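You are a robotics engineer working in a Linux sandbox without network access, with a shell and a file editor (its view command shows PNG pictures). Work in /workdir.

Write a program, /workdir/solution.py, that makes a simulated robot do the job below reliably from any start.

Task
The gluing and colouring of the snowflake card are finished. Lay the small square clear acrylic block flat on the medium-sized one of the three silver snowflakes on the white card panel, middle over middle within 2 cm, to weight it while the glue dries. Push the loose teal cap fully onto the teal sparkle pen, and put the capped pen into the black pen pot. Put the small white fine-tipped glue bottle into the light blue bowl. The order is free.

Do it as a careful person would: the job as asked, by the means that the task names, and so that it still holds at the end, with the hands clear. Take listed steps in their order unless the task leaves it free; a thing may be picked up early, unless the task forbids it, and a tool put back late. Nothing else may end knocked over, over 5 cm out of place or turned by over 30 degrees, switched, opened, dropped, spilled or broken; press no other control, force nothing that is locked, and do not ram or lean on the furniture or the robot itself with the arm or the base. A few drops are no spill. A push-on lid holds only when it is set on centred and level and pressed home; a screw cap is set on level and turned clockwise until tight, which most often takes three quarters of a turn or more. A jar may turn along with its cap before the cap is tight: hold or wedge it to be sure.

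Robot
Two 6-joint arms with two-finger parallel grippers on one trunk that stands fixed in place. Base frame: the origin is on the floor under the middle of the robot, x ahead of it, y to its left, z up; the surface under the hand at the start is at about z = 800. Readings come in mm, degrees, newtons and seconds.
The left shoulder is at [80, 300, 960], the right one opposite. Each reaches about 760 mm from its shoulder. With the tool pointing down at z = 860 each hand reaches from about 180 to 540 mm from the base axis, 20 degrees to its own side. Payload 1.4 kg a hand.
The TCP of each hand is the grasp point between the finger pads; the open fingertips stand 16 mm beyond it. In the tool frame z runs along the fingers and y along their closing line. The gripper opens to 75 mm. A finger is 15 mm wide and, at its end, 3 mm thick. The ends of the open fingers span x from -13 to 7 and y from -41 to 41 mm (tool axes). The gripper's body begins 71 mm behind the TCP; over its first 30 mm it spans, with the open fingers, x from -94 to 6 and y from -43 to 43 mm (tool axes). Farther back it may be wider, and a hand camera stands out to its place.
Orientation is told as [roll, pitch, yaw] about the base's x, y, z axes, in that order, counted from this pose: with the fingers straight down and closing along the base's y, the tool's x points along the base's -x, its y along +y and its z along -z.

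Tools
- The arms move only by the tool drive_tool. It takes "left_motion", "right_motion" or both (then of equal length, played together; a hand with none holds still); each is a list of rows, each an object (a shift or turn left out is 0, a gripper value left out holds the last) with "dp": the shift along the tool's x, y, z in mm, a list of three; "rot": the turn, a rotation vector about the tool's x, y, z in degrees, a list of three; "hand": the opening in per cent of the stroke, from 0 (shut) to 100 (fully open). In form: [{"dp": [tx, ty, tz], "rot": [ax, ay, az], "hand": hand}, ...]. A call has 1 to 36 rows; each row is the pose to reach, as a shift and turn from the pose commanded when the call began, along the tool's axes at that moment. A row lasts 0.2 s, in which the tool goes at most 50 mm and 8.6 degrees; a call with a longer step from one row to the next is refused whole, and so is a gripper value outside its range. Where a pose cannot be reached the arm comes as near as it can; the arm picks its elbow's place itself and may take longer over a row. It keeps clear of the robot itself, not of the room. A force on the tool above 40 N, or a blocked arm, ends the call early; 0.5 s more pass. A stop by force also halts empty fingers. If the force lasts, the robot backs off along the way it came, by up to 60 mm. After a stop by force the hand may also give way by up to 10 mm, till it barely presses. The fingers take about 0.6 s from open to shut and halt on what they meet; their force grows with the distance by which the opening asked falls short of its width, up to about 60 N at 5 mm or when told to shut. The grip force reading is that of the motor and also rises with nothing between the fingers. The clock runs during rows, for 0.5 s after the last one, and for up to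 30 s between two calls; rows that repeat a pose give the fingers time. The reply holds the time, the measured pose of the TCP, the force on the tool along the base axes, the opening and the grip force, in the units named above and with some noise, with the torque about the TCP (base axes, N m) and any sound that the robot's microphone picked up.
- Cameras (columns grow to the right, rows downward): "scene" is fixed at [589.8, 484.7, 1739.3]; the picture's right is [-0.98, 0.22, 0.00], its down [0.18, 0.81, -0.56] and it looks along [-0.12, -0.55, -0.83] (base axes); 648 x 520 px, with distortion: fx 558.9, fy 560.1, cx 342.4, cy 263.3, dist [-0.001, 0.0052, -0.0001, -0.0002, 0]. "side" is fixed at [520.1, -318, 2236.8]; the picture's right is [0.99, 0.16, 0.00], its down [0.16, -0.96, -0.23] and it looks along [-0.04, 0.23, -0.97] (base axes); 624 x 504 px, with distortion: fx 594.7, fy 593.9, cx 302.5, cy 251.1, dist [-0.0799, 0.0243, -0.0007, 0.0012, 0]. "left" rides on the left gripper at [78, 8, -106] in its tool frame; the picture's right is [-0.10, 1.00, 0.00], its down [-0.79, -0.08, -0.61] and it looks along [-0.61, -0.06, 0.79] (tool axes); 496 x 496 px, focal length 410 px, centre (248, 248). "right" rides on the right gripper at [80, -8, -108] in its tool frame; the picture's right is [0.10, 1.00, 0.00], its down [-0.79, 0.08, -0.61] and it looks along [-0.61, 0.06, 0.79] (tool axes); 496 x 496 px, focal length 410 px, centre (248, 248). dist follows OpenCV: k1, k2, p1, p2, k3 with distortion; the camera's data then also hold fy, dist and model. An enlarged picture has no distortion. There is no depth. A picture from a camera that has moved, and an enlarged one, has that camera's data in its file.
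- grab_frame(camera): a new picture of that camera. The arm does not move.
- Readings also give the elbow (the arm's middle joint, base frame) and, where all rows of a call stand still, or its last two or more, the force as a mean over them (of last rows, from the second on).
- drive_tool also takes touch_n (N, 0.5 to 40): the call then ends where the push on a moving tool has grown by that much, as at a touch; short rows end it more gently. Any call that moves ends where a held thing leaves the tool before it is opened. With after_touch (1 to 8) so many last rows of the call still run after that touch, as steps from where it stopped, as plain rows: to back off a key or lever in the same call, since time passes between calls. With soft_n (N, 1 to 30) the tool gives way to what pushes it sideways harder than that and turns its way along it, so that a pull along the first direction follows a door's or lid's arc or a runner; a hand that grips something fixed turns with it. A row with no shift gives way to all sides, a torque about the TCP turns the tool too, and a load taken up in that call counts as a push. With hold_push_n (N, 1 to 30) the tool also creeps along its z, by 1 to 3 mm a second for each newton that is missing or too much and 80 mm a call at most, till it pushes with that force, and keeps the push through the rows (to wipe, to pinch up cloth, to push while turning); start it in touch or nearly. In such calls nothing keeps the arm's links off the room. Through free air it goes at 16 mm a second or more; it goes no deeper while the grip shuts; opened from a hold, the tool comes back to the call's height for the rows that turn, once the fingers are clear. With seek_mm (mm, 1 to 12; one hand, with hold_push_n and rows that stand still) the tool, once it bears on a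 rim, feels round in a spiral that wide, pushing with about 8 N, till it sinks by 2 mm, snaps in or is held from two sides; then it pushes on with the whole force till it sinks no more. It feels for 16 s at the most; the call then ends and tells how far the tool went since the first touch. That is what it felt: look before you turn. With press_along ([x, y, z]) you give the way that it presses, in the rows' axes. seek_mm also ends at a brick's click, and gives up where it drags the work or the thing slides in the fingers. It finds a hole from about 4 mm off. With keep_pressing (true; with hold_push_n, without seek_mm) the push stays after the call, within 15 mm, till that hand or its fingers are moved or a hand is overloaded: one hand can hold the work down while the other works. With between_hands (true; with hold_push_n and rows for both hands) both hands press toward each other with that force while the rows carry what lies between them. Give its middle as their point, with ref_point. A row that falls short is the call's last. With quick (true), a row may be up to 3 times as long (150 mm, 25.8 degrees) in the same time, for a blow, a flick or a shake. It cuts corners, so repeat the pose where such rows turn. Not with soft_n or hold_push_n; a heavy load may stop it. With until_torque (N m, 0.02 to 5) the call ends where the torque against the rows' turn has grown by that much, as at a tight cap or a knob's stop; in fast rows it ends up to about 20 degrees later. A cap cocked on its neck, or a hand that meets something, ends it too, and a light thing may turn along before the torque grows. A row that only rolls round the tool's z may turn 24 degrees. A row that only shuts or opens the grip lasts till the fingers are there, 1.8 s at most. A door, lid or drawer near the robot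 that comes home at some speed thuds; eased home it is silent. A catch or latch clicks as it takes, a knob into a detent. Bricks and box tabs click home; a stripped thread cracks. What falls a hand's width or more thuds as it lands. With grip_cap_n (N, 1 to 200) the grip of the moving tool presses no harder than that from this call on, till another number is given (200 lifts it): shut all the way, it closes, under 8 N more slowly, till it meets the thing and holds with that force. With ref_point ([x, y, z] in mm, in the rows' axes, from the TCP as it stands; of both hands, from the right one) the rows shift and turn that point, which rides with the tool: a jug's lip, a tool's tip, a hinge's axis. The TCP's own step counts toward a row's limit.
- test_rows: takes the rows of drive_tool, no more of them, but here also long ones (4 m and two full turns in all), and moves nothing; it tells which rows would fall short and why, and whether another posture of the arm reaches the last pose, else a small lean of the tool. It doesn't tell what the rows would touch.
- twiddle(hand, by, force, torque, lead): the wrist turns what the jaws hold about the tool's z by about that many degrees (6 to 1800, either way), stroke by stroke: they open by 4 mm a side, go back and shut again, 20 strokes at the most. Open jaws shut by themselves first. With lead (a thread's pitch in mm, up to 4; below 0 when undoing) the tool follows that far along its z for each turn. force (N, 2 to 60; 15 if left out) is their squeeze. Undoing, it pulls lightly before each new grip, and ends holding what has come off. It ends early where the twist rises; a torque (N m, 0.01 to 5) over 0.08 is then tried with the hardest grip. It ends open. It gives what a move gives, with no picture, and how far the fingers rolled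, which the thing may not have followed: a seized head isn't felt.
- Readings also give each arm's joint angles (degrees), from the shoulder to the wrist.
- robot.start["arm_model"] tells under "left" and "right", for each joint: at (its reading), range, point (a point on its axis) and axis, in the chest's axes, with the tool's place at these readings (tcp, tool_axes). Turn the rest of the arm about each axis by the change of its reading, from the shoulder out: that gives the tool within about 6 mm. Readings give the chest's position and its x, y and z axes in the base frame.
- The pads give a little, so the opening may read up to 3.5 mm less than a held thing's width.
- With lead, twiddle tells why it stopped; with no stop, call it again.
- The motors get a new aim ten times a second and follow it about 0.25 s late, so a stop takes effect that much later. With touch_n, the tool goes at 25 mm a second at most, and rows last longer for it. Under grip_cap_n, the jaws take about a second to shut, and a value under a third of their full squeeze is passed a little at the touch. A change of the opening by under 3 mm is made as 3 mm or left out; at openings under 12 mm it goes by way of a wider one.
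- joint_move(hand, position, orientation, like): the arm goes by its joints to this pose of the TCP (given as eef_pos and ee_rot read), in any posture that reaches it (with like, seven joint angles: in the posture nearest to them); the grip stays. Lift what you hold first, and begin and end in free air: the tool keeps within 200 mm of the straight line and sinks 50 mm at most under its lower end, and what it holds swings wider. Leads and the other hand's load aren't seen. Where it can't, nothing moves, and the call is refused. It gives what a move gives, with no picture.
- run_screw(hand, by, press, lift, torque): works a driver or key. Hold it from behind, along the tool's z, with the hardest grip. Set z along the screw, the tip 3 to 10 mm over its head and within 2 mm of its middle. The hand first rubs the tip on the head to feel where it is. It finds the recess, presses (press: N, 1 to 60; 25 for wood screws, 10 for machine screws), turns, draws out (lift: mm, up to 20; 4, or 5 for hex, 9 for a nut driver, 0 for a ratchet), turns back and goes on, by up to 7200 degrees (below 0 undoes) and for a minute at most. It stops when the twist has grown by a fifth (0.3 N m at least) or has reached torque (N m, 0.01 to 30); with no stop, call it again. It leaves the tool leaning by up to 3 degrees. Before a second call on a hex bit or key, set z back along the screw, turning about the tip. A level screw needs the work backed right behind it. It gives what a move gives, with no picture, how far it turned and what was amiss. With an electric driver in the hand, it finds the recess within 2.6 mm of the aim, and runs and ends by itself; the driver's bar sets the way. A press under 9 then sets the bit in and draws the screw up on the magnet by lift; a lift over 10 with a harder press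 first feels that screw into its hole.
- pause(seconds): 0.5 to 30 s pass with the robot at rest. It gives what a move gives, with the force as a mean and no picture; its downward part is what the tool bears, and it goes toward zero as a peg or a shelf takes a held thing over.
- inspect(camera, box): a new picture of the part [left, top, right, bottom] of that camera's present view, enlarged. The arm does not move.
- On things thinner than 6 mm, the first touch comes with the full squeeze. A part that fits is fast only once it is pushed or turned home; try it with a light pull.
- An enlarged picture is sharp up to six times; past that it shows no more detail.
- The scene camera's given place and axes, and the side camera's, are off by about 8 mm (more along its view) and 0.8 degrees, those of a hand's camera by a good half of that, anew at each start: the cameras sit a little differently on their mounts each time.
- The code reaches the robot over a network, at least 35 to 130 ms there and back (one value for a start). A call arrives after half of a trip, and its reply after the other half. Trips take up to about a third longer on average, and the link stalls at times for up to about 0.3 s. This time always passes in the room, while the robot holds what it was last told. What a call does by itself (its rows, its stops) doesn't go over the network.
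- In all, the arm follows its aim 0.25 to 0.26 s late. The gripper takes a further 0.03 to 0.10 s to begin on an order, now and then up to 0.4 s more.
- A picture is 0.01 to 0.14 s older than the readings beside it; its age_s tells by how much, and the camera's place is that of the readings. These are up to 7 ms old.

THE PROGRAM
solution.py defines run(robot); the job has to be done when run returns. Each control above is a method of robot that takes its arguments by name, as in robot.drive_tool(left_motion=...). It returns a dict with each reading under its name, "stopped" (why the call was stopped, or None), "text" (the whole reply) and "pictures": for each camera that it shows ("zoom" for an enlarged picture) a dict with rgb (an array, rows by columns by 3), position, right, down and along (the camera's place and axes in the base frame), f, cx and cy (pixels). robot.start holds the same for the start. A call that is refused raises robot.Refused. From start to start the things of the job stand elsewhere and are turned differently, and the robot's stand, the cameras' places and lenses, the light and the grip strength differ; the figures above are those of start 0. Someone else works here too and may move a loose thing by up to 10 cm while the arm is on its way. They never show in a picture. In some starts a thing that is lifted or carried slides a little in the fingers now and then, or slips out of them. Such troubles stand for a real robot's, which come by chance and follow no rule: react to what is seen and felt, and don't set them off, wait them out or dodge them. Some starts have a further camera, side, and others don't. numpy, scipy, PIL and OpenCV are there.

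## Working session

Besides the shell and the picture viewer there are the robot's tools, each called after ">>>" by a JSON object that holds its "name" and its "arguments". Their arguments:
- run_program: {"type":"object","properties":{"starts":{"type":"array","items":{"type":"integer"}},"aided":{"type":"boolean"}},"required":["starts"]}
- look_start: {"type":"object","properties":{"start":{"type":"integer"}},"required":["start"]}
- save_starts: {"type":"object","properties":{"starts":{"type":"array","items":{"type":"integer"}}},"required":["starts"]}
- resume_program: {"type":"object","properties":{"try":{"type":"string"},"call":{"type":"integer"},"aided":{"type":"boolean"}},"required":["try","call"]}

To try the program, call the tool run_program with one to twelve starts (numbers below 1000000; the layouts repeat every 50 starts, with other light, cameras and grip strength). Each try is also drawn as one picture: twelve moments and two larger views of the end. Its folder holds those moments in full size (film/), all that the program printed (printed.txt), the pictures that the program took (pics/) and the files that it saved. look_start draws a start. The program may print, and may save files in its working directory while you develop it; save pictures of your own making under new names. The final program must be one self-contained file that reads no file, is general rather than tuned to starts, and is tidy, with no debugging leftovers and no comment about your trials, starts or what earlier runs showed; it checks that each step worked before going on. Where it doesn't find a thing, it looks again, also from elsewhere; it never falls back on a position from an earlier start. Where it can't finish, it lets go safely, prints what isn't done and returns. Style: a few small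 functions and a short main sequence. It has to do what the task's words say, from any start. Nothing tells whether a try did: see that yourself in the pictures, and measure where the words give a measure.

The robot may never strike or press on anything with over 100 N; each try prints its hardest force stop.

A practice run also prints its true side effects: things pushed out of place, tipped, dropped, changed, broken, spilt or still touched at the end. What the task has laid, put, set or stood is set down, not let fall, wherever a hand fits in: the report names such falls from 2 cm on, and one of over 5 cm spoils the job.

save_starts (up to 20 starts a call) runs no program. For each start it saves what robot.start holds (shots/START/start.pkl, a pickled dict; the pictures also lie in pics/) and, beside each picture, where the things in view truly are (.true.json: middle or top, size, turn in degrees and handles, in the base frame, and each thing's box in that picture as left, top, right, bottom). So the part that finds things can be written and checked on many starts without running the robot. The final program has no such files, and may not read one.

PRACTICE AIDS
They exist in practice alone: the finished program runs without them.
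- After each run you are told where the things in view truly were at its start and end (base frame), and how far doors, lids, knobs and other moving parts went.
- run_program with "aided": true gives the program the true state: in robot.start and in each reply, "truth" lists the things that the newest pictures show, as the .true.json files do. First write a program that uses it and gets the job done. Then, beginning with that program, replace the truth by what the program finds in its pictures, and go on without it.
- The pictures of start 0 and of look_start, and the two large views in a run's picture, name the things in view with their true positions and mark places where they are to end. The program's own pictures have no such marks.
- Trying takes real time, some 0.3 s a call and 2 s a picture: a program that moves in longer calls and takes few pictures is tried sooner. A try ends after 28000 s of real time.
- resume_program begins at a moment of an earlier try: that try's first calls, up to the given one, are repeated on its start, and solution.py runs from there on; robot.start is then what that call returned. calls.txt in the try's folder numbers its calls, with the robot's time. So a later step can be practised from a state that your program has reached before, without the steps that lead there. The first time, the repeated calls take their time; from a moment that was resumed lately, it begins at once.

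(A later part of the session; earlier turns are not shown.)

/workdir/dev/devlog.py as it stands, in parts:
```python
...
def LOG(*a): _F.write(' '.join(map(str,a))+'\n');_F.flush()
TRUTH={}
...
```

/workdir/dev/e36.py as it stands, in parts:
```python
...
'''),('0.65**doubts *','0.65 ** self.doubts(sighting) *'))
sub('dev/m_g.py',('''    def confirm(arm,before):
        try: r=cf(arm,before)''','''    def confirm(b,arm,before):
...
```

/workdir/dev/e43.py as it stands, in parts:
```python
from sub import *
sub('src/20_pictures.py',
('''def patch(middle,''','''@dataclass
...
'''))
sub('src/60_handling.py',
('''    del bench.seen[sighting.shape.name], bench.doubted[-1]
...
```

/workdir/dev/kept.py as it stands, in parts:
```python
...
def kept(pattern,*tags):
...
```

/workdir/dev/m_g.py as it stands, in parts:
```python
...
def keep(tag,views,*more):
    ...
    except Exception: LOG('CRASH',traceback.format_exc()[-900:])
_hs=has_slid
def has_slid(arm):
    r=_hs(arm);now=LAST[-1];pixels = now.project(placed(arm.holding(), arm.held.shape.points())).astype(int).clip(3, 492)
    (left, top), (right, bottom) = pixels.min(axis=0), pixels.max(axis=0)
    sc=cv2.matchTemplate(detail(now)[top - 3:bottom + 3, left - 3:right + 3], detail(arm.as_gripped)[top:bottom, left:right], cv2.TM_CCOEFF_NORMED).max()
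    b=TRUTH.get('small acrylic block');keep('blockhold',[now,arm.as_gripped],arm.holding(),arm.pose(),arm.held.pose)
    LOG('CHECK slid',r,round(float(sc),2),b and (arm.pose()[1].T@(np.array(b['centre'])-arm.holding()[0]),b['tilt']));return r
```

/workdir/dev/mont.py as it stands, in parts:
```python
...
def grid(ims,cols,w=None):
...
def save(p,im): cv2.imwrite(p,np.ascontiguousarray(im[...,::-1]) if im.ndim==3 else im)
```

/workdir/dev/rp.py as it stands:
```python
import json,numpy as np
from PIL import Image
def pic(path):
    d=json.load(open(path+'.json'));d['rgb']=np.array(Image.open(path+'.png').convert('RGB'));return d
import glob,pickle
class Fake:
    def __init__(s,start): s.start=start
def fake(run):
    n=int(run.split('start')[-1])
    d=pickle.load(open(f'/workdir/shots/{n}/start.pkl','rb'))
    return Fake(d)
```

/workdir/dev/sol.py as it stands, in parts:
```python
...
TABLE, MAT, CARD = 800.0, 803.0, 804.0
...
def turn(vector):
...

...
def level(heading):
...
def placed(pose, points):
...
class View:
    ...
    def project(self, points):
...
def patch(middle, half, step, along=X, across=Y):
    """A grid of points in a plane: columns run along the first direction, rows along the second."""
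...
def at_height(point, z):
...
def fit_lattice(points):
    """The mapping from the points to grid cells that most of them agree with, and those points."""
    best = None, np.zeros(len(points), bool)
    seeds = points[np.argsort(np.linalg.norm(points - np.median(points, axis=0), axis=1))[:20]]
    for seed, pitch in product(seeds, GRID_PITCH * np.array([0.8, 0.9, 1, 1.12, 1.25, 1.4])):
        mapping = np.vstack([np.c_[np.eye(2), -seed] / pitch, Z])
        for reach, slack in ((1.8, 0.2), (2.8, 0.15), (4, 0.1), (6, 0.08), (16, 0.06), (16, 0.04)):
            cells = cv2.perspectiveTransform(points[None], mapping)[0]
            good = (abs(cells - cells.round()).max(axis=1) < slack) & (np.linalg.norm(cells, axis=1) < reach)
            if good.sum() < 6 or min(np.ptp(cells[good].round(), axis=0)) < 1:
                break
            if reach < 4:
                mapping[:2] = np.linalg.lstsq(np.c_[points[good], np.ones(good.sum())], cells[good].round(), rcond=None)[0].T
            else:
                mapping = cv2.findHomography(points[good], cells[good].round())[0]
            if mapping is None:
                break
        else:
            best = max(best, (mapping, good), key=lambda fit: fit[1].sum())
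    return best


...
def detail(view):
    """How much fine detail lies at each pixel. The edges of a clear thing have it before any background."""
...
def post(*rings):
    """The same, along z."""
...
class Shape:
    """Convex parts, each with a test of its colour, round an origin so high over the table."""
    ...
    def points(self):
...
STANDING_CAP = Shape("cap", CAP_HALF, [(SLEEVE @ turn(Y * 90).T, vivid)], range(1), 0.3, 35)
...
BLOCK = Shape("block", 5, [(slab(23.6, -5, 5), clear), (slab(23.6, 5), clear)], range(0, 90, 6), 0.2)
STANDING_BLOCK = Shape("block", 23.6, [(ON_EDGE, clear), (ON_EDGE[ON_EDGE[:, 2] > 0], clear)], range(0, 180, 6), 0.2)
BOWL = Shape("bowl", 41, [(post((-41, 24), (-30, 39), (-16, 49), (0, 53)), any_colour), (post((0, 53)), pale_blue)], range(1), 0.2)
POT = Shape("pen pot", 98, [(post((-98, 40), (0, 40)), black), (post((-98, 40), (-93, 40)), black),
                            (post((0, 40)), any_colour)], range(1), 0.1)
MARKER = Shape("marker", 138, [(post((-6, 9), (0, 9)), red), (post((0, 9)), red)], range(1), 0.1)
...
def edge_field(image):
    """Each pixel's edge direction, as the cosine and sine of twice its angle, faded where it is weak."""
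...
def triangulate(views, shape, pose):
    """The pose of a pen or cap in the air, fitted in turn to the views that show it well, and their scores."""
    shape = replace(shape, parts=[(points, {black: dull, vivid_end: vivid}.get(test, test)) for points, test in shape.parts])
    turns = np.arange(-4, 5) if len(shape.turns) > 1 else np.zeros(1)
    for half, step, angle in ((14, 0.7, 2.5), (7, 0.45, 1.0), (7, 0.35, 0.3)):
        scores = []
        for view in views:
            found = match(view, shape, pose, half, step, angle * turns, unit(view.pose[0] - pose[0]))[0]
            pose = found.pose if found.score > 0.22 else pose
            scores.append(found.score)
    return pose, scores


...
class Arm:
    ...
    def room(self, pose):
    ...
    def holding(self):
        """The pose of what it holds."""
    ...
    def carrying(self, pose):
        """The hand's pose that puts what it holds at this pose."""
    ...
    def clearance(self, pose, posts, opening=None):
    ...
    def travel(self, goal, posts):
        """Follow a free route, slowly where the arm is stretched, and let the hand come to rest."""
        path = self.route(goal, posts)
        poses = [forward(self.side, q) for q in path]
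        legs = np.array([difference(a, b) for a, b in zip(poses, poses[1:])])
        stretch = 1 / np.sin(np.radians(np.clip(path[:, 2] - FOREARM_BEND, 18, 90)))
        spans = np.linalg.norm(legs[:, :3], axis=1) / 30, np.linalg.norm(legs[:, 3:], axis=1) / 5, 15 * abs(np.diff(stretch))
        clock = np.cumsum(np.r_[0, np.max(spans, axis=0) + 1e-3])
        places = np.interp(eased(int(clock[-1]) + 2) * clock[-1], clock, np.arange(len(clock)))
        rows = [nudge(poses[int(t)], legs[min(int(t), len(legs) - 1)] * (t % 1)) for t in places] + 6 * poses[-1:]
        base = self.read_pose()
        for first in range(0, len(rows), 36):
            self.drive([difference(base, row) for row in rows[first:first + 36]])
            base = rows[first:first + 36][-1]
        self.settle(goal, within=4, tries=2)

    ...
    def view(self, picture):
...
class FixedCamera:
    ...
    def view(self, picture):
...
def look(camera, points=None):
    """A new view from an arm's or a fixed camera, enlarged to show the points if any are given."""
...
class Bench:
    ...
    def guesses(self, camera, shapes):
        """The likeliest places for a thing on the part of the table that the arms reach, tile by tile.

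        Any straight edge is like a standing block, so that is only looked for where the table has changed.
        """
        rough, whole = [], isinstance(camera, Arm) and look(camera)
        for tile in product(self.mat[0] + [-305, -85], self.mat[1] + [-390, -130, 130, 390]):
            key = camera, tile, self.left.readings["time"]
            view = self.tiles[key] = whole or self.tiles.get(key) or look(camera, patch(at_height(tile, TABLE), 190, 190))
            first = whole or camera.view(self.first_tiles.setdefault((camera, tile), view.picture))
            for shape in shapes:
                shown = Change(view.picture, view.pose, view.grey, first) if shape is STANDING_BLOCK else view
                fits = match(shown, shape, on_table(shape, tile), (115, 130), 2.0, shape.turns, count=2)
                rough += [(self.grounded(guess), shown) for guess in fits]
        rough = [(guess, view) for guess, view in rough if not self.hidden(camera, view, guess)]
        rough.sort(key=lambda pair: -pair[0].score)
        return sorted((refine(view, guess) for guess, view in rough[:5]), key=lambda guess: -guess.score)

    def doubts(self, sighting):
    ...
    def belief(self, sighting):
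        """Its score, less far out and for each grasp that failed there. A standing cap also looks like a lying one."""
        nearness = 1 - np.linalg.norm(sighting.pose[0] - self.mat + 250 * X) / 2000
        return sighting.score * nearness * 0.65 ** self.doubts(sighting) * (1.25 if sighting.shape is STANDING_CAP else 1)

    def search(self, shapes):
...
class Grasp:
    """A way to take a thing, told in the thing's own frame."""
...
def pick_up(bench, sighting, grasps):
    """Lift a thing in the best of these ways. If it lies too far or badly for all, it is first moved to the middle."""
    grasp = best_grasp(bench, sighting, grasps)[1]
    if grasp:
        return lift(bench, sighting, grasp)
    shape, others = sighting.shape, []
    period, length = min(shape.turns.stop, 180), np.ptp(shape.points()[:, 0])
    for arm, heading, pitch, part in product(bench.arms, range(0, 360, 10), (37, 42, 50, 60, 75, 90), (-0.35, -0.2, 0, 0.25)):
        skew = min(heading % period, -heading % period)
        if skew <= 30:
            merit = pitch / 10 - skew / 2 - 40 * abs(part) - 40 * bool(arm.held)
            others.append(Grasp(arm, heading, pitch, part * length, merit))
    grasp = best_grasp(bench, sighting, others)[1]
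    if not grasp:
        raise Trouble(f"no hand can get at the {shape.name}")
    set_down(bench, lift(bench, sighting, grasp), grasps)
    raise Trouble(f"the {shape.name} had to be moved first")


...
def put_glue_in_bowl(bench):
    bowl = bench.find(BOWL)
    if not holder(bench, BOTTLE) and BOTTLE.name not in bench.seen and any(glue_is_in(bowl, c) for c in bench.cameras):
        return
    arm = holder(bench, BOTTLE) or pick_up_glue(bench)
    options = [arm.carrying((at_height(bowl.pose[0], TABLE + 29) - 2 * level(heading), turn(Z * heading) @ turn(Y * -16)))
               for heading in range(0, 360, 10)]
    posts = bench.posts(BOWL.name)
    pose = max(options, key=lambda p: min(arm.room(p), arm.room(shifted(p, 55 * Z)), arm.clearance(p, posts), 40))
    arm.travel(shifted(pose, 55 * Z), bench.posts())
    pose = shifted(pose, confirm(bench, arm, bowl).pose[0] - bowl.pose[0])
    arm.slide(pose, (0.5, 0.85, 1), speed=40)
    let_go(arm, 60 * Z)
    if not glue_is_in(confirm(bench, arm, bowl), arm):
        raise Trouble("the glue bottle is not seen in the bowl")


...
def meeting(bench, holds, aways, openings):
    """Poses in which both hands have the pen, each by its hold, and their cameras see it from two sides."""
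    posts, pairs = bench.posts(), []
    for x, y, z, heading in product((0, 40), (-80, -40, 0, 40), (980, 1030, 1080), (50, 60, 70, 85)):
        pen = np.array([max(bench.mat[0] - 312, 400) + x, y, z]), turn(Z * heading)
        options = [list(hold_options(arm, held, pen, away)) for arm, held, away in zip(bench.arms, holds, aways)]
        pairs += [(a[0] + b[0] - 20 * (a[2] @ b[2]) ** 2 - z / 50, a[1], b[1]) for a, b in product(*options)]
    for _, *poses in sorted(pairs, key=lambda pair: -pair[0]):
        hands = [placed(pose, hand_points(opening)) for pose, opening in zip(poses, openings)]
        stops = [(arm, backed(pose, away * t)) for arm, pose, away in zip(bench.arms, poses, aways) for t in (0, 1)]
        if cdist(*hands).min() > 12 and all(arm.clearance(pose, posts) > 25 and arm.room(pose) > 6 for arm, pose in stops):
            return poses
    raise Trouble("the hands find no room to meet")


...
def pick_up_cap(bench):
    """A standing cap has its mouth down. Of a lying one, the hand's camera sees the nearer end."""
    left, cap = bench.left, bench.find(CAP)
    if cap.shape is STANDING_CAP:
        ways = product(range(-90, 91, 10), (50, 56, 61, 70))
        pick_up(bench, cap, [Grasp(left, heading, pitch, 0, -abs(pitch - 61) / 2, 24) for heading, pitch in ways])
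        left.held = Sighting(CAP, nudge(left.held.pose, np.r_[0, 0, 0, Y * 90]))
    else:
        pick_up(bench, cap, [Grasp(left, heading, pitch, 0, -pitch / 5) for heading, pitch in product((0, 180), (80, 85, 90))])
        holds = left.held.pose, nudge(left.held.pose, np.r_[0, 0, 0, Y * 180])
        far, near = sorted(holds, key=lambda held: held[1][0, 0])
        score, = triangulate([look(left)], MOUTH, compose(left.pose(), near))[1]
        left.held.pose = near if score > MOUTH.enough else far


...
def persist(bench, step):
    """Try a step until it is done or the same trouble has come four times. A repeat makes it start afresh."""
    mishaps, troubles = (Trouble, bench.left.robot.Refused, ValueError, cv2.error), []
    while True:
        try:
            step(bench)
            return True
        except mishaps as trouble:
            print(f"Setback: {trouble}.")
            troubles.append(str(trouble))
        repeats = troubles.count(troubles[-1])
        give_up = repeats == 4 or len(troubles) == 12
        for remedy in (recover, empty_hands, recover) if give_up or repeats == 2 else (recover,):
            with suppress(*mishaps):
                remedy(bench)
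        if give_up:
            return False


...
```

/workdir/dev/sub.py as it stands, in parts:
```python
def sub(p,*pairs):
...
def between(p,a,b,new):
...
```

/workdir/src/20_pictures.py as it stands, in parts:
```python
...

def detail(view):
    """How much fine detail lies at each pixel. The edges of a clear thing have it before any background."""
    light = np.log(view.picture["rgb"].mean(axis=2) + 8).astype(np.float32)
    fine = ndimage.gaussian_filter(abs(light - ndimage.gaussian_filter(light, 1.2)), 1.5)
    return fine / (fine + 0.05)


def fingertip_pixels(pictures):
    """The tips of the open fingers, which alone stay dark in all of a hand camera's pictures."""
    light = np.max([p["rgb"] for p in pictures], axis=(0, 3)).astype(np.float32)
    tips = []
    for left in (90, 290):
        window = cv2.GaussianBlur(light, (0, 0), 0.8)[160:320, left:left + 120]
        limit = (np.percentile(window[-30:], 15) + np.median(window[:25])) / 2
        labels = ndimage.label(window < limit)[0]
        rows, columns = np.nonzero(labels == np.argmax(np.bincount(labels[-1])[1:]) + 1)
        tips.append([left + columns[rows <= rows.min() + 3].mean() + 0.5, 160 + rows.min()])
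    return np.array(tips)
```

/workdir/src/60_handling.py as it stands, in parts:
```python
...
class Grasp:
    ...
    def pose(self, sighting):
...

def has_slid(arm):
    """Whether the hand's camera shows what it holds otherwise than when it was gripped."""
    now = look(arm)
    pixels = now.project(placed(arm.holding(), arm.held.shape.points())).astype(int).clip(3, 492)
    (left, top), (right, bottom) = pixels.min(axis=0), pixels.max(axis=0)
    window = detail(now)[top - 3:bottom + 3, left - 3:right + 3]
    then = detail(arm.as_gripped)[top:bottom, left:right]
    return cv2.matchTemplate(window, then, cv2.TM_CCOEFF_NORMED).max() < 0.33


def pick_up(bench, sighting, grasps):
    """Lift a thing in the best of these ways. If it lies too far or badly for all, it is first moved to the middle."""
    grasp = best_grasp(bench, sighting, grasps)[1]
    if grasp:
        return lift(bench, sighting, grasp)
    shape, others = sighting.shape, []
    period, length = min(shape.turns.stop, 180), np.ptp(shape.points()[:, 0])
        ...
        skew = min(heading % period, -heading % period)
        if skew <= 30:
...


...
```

```bash
cd /workdir/dev; cat > k46.py <<'E'
from kept import *
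ims=[]
for run,tag,(now,was),T,H,tool,held in [*kept('046_start72','blockhold'),*kept('046_start69','blockhold')]:
    px=now.project(placed(H,BLOCK.points())).astype(int);lo,hi=px.min(0),px.max(0)
    for v in (was,now):
        im=v.picture['rgb'].copy();cv2.rectangle(im,tuple(map(int,lo)),tuple(map(int,hi)),(255,0,0),1)
        ims.append(cv2.resize(im[150:290,130:360],None,fx=1.7,fy=1.7,interpolation=cv2.INTER_CUBIC))
    for v in (was,now):
        ims.append(cv2.resize(np.uint8(255*detail(v))[150:290,130:360],None,fx=1.7,fy=1.7))
save('/workdir/v/k46.png',grid(ims,4))
E
timeout 200 python3 k46.py
```

```text
(no output)
```

View /workdir/v/k46.png

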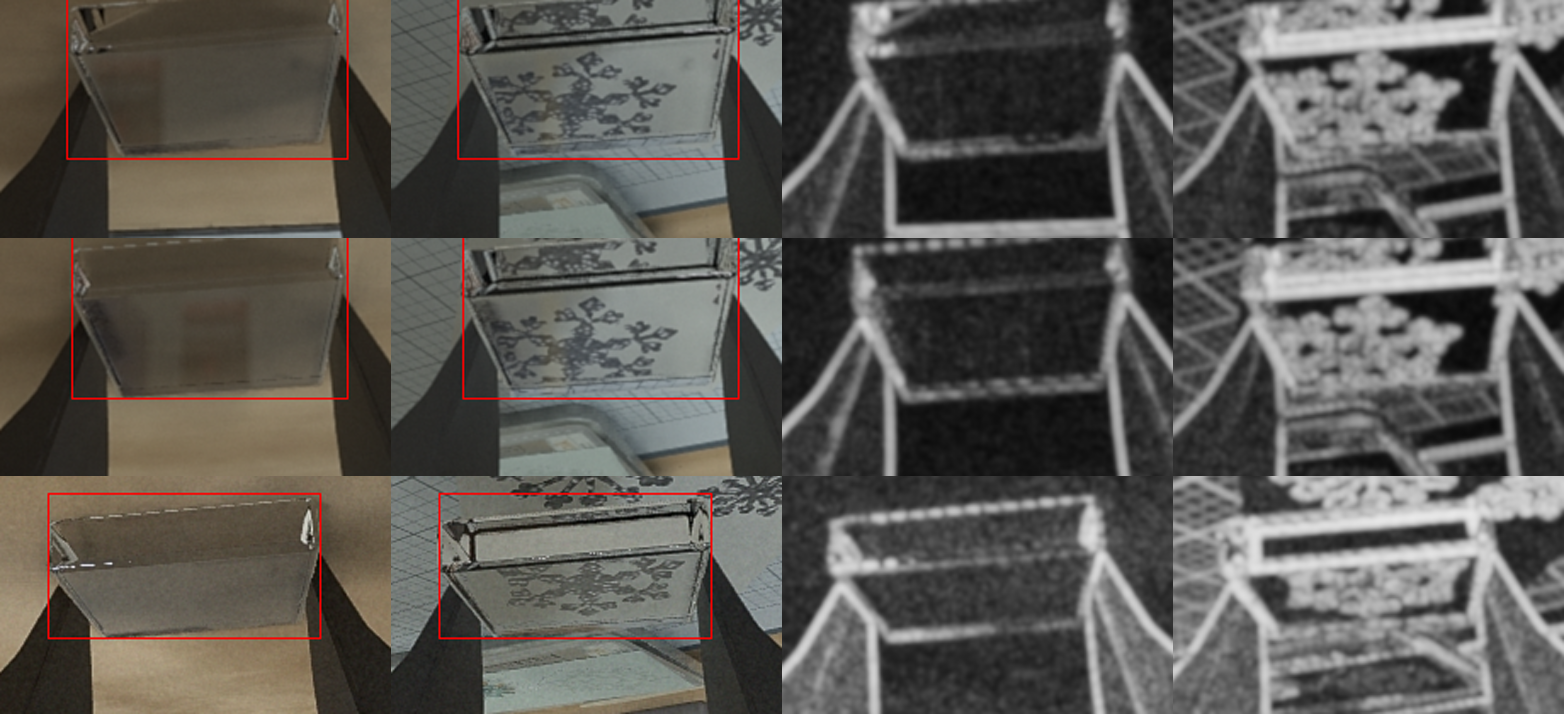

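```bash
cd /workdir/dev; cat > k46b.py <<'E'
from kept import *
D=list(kept('04[3-6]_*','blockhold'))
def field(v): return edge_field(np.log(v.picture['rgb']+8.0).astype(np.float32))
def meas(now,was,H):
    px=now.project(placed(H,BLOCK.points())).astype(int).clip(3,492);(l,t),(r,b)=px.min(0),px.max(0)
    W=np.s_[t-3:b+3,l-3:r+3];S=np.s_[t:b,l:r]
    a=cv2.matchTemplate(detail(now)[W],detail(was)[S],cv2.TM_CCOEFF_NORMED).max()
    dn,dw=detail(now),detail(was)
    k=dw[S]-dw[S].mean()
    c=cv2.matchTemplate(dn[W],k,cv2.TM_CCORR).max()/(k*k).sum()
    fn,fw=field(now),field(was)
    e=cv2.matchTemplate(fn[W],fw[S],cv2.TM_CCORR).max()/(fw[S]**2).sum()
    m=(dw[S]>np.percentile(dw[S],80)).astype(np.float32)
    g=cv2.matchTemplate((dn[W]>0.33).astype(np.float32),m/m.sum(),cv2.TM_CCORR).max()
    return a,c,e,g
R=[]
for i,(run,tag,(now,was),T,H,tool,held) in enumerate(D):
    m=meas(now,was,H);R.append(m)
    if i in (11,15) or m[0]<0.5 or m[1]<0.55 or m[2]<0.45: print(i,run,' '.join(f'{x:.2f}' for x in m))
R=np.array(R);ok=np.ones(len(R),bool);ok[[11,15]]=False
np.set_printoptions(precision=2);print(R[ok].min(0),np.median(R[ok],0))
for j in (7,8,9,10,12,13): print('swung vs',j,np.array(meas(D[11][2][0],D[j][2][1],D[11][4])))
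for j in (14,16,17,18,20): print('slid vs',j,np.array(meas(D[15][2][0],D[j][2][1],D[15][4])))
E
timeout 300 python3 k46b.py
```

```text
1 043_start14 0.62 0.55 0.61 1.00
11 043_start3 0.22 0.25 0.18 0.59
15 043_start33 0.01 0.01 0.28 0.65
16 043_start33 0.45 0.49 0.52 0.86
18 043_start33 0.43 0.45 0.56 0.82
20 043_start33 0.47 0.44 0.49 0.89
23 043_start50 0.60 0.51 0.58 0.95
30 045_start57 0.68 0.77 0.42 0.92
43 046_start69 0.39 0.47 0.50 1.00
46 046_start72 0.30 0.42 0.54 0.92
47 046_start72 0.27 0.41 0.49 0.92
[0.27 0.41 0.42 0.78] [0.67 0.67 0.58 0.98]
swung vs 7 [0.2  0.24 0.16 0.53]
swung vs 8 [0.22 0.27 0.18 0.61]
swung vs 9 [0.08 0.09 0.14 0.61]
swung vs 10 [0.19 0.22 0.17 0.57]
swung vs 12 [0.26 0.3  0.18 0.63]
swung vs 13 [0.27 0.33 0.2  0.6 ]
slid vs 14 [0.46 0.56 0.39 0.95]
slid vs 16 [0.06 0.07 0.36 0.73]
slid vs 17 [-0.   -0.    0.3   0.75]
slid vs 18 [0.08 0.09 0.35 0.78]
slid vs 20 [0.05 0.05 0.28 0.69]
```

```bash
cd /workdir/dev; python3 - <<'E'
from sub import sub,between
between('src/20_pictures.py','def detail(view):','def fingertip_pixels','')
between('src/60_handling.py','def has_slid(arm):','def pick_up(bench','''def has_slid(arm):
    """Whether the edges that a thing had when it was gripped are gone from their place in the hand's picture."""
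    views = arm.as_gripped, look(arm)
    pixels = views[1].project(placed(arm.holding(), arm.held.shape.points())).astype(int).clip(3, 492)
    (left, top), (right, bottom) = pixels.min(axis=0), pixels.max(axis=0)
    then, now = (edge_field(np.log(view.picture["rgb"] + 8.0, dtype=np.float32)) for view in views)
    then, now = then[top:bottom, left:right], now[top - 3:bottom + 3, left - 3:right + 3]
    return cv2.matchTemplate(now, then, cv2.TM_CCORR).max() < 0.3 * (then**2).sum()


''')
between('dev/m_g.py','_hs=has_slid',None,'''_hs=has_slid
def has_slid(arm):
    r=_hs(arm);now=LAST[-1];pixels = now.project(placed(arm.holding(), arm.held.shape.points())).astype(int).clip(3, 492)
    (left, top), (right, bottom) = pixels.min(axis=0), pixels.max(axis=0)
    fw,fn=(edge_field(np.log(view.picture["rgb"] + 8.0, dtype=np.float32)) for view in (arm.as_gripped,now));fw=fw[top:bottom, left:right]
    sc=cv2.matchTemplate(fn[top - 3:bottom + 3, left - 3:right + 3], fw, cv2.TM_CCORR).max()/(fw**2).sum()
    b=TRUTH.get('small acrylic block');keep('blockhold',[now,arm.as_gripped],arm.holding(),arm.pose(),arm.held.pose)
    LOG('CHECK slid',r,round(float(sc),2),b and (arm.pose()[1].T@(np.array(b['centre'])-arm.holding()[0]),b['tilt']));return r
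''')
E
./build.sh m_g.py; awk 'length>120{print FILENAME": "FNR": "length}' ../src/*.py
```

```text
UNDEFINED tweak in run
../src/20_pictures.py: 112: 125
../src/25_things.py: 98: 131
../src/25_things.py: 207: 125
../src/30_arm.py: 204: 125
../src/50_bench.py: 57: 122
../src/50_bench.py: 74: 122
../src/60_handling.py: 108: 126
../src/60_handling.py: 196: 122
../src/70_pen.py: 41: 123
../src/70_pen.py: 103: 127
```

```bash
cd /workdir/dev; python3 - <<'E'
from sub import sub
sub('src/20_pictures.py',('''                mapping[:2] = np.linalg.lstsq(np.c_[points[good], np.ones(good.sum())], cells[good].round(), rcond=None)[0].T
''','''                known = np.c_[points[good], np.ones(good.sum())]
                mapping[:2] = np.linalg.lstsq(known, cells[good].round(), rcond=None)[0].T
'''))
sub('src/25_things.py',('''BOWL = Shape("bowl", 41, [(post((-41, 24), (-30, 39), (-16, 49), (0, 53)), any_colour), (post((0, 53)), pale_blue)], range(1), 0.2)
''','''BOWL = Shape("bowl", 41, [(post((-41, 24), (-30, 39), (-16, 49), (0, 53)), any_colour),
                          (post((0, 53)), pale_blue)], range(1), 0.2)
'''),
('''    shape = replace(shape, parts=[(points, {black: dull, vivid_end: vivid}.get(test, test)) for points, test in shape.parts])
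''','''    in_the_air = {black: dull, vivid_end: vivid}
    shape = replace(shape, parts=[(points, in_the_air.get(test, test)) for points, test in shape.parts])
'''))
sub('src/30_arm.py',('''        spans = np.linalg.norm(legs[:, :3], axis=1) / 30, np.linalg.norm(legs[:, 3:], axis=1) / 5, 15 * abs(np.diff(stretch))
''','''        spans = (np.linalg.norm(legs[:, :3], axis=1) / 30, np.linalg.norm(legs[:, 3:], axis=1) / 5,
                 15 * abs(np.diff(stretch)))
'''))
sub('src/50_bench.py',('''            view = self.tiles[key] = whole or self.tiles.get(key) or look(camera, patch(at_height(tile, TABLE), 190, 190))
''','''            corners = patch(at_height(tile, TABLE), 190, 190)
            view = self.tiles[key] = whole or self.tiles.get(key) or look(camera, corners)
'''),
('''        return sighting.score * nearness * 0.65 ** self.doubts(sighting) * (1.25 if sighting.shape is STANDING_CAP else 1)
''','''        favour = 1.25 if sighting.shape is STANDING_CAP else 1
        return sighting.score * nearness * favour * 0.65 ** self.doubts(sighting)
'''))
sub('src/60_handling.py',('''    for arm, heading, pitch, part in product(bench.arms, range(0, 360, 10), (37, 42, 50, 60, 75, 90), (-0.35, -0.2, 0, 0.25)):
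''','''    for arm, heading, pitch, part in product(bench.arms, range(0, 360, 10), (37, 42, 50, 60, 75, 90),
                                             (-0.35, -0.2, 0, 0.25)):
'''),
('''    options = [arm.carrying((at_height(bowl.pose[0], TABLE + 29) - 2 * level(heading), turn(Z * heading) @ turn(Y * -16)))
               for heading in range(0, 360, 10)]
''','''    bed, nozzle_up = at_height(bowl.pose[0], TABLE + 29), turn(Y * -16)
    options = [arm.carrying((bed - 2 * level(heading), turn(Z * heading) @ nozzle_up)) for heading in range(0, 360, 10)]
'''))
sub('src/70_pen.py',('''        if cdist(*hands).min() > 12 and all(arm.clearance(pose, posts) > 25 and arm.room(pose) > 6 for arm, pose in stops):
            return poses
''','''        free = (arm.clearance(pose, posts) > 25 and arm.room(pose) > 6 for arm, pose in stops)
        if cdist(*hands).min() > 12 and all(free):
            return poses
'''),
('''        pick_up(bench, cap, [Grasp(left, heading, pitch, 0, -pitch / 5) for heading, pitch in product((0, 180), (80, 85, 90))])
''','''        ways = product((0, 180), (80, 85, 90))
        pick_up(bench, cap, [Grasp(left, heading, pitch, 0, -pitch / 5) for heading, pitch in ways])
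'''))
sub('src/80_main.py',('''    mishaps, troubles = (Trouble, bench.left.robot.Refused, ValueError, cv2.error), []
''','''    troubles = []
'''),('except mishaps as trouble','except Exception as trouble'),('suppress(*mishaps)','suppress(Exception)'))
E
./build.sh m_g.py; awk 'length>120{print FILENAME": "FNR": "length}' ../src/*.py; cat lint.py | head -40; python3 -m pyflakes sol.py 2>&1 | head
```

```text
UNDEFINED tweak in run
import symtable,builtins,sys,ast
src=open(sys.argv[1]).read();top=symtable.symtable(src,'f','exec')
known={s.get_name() for s in top.get_symbols() if s.is_assigned() or s.is_imported() or s.is_namespace()}|set(dir(builtins));used=set()
def walk(t):
    for s in t.get_symbols():
        if s.is_referenced() and (s.is_global() or t is top):
            used.add(s.get_name())
            if s.get_name() not in known: print('UNDEFINED',s.get_name(),'in',t.get_name())
    for c in t.get_children(): walk(c)
walk(top)
if len(sys.argv)>2: print('unused:',sorted(known-set(dir(builtins))-used))
python3.13: No module named pyflakes
```

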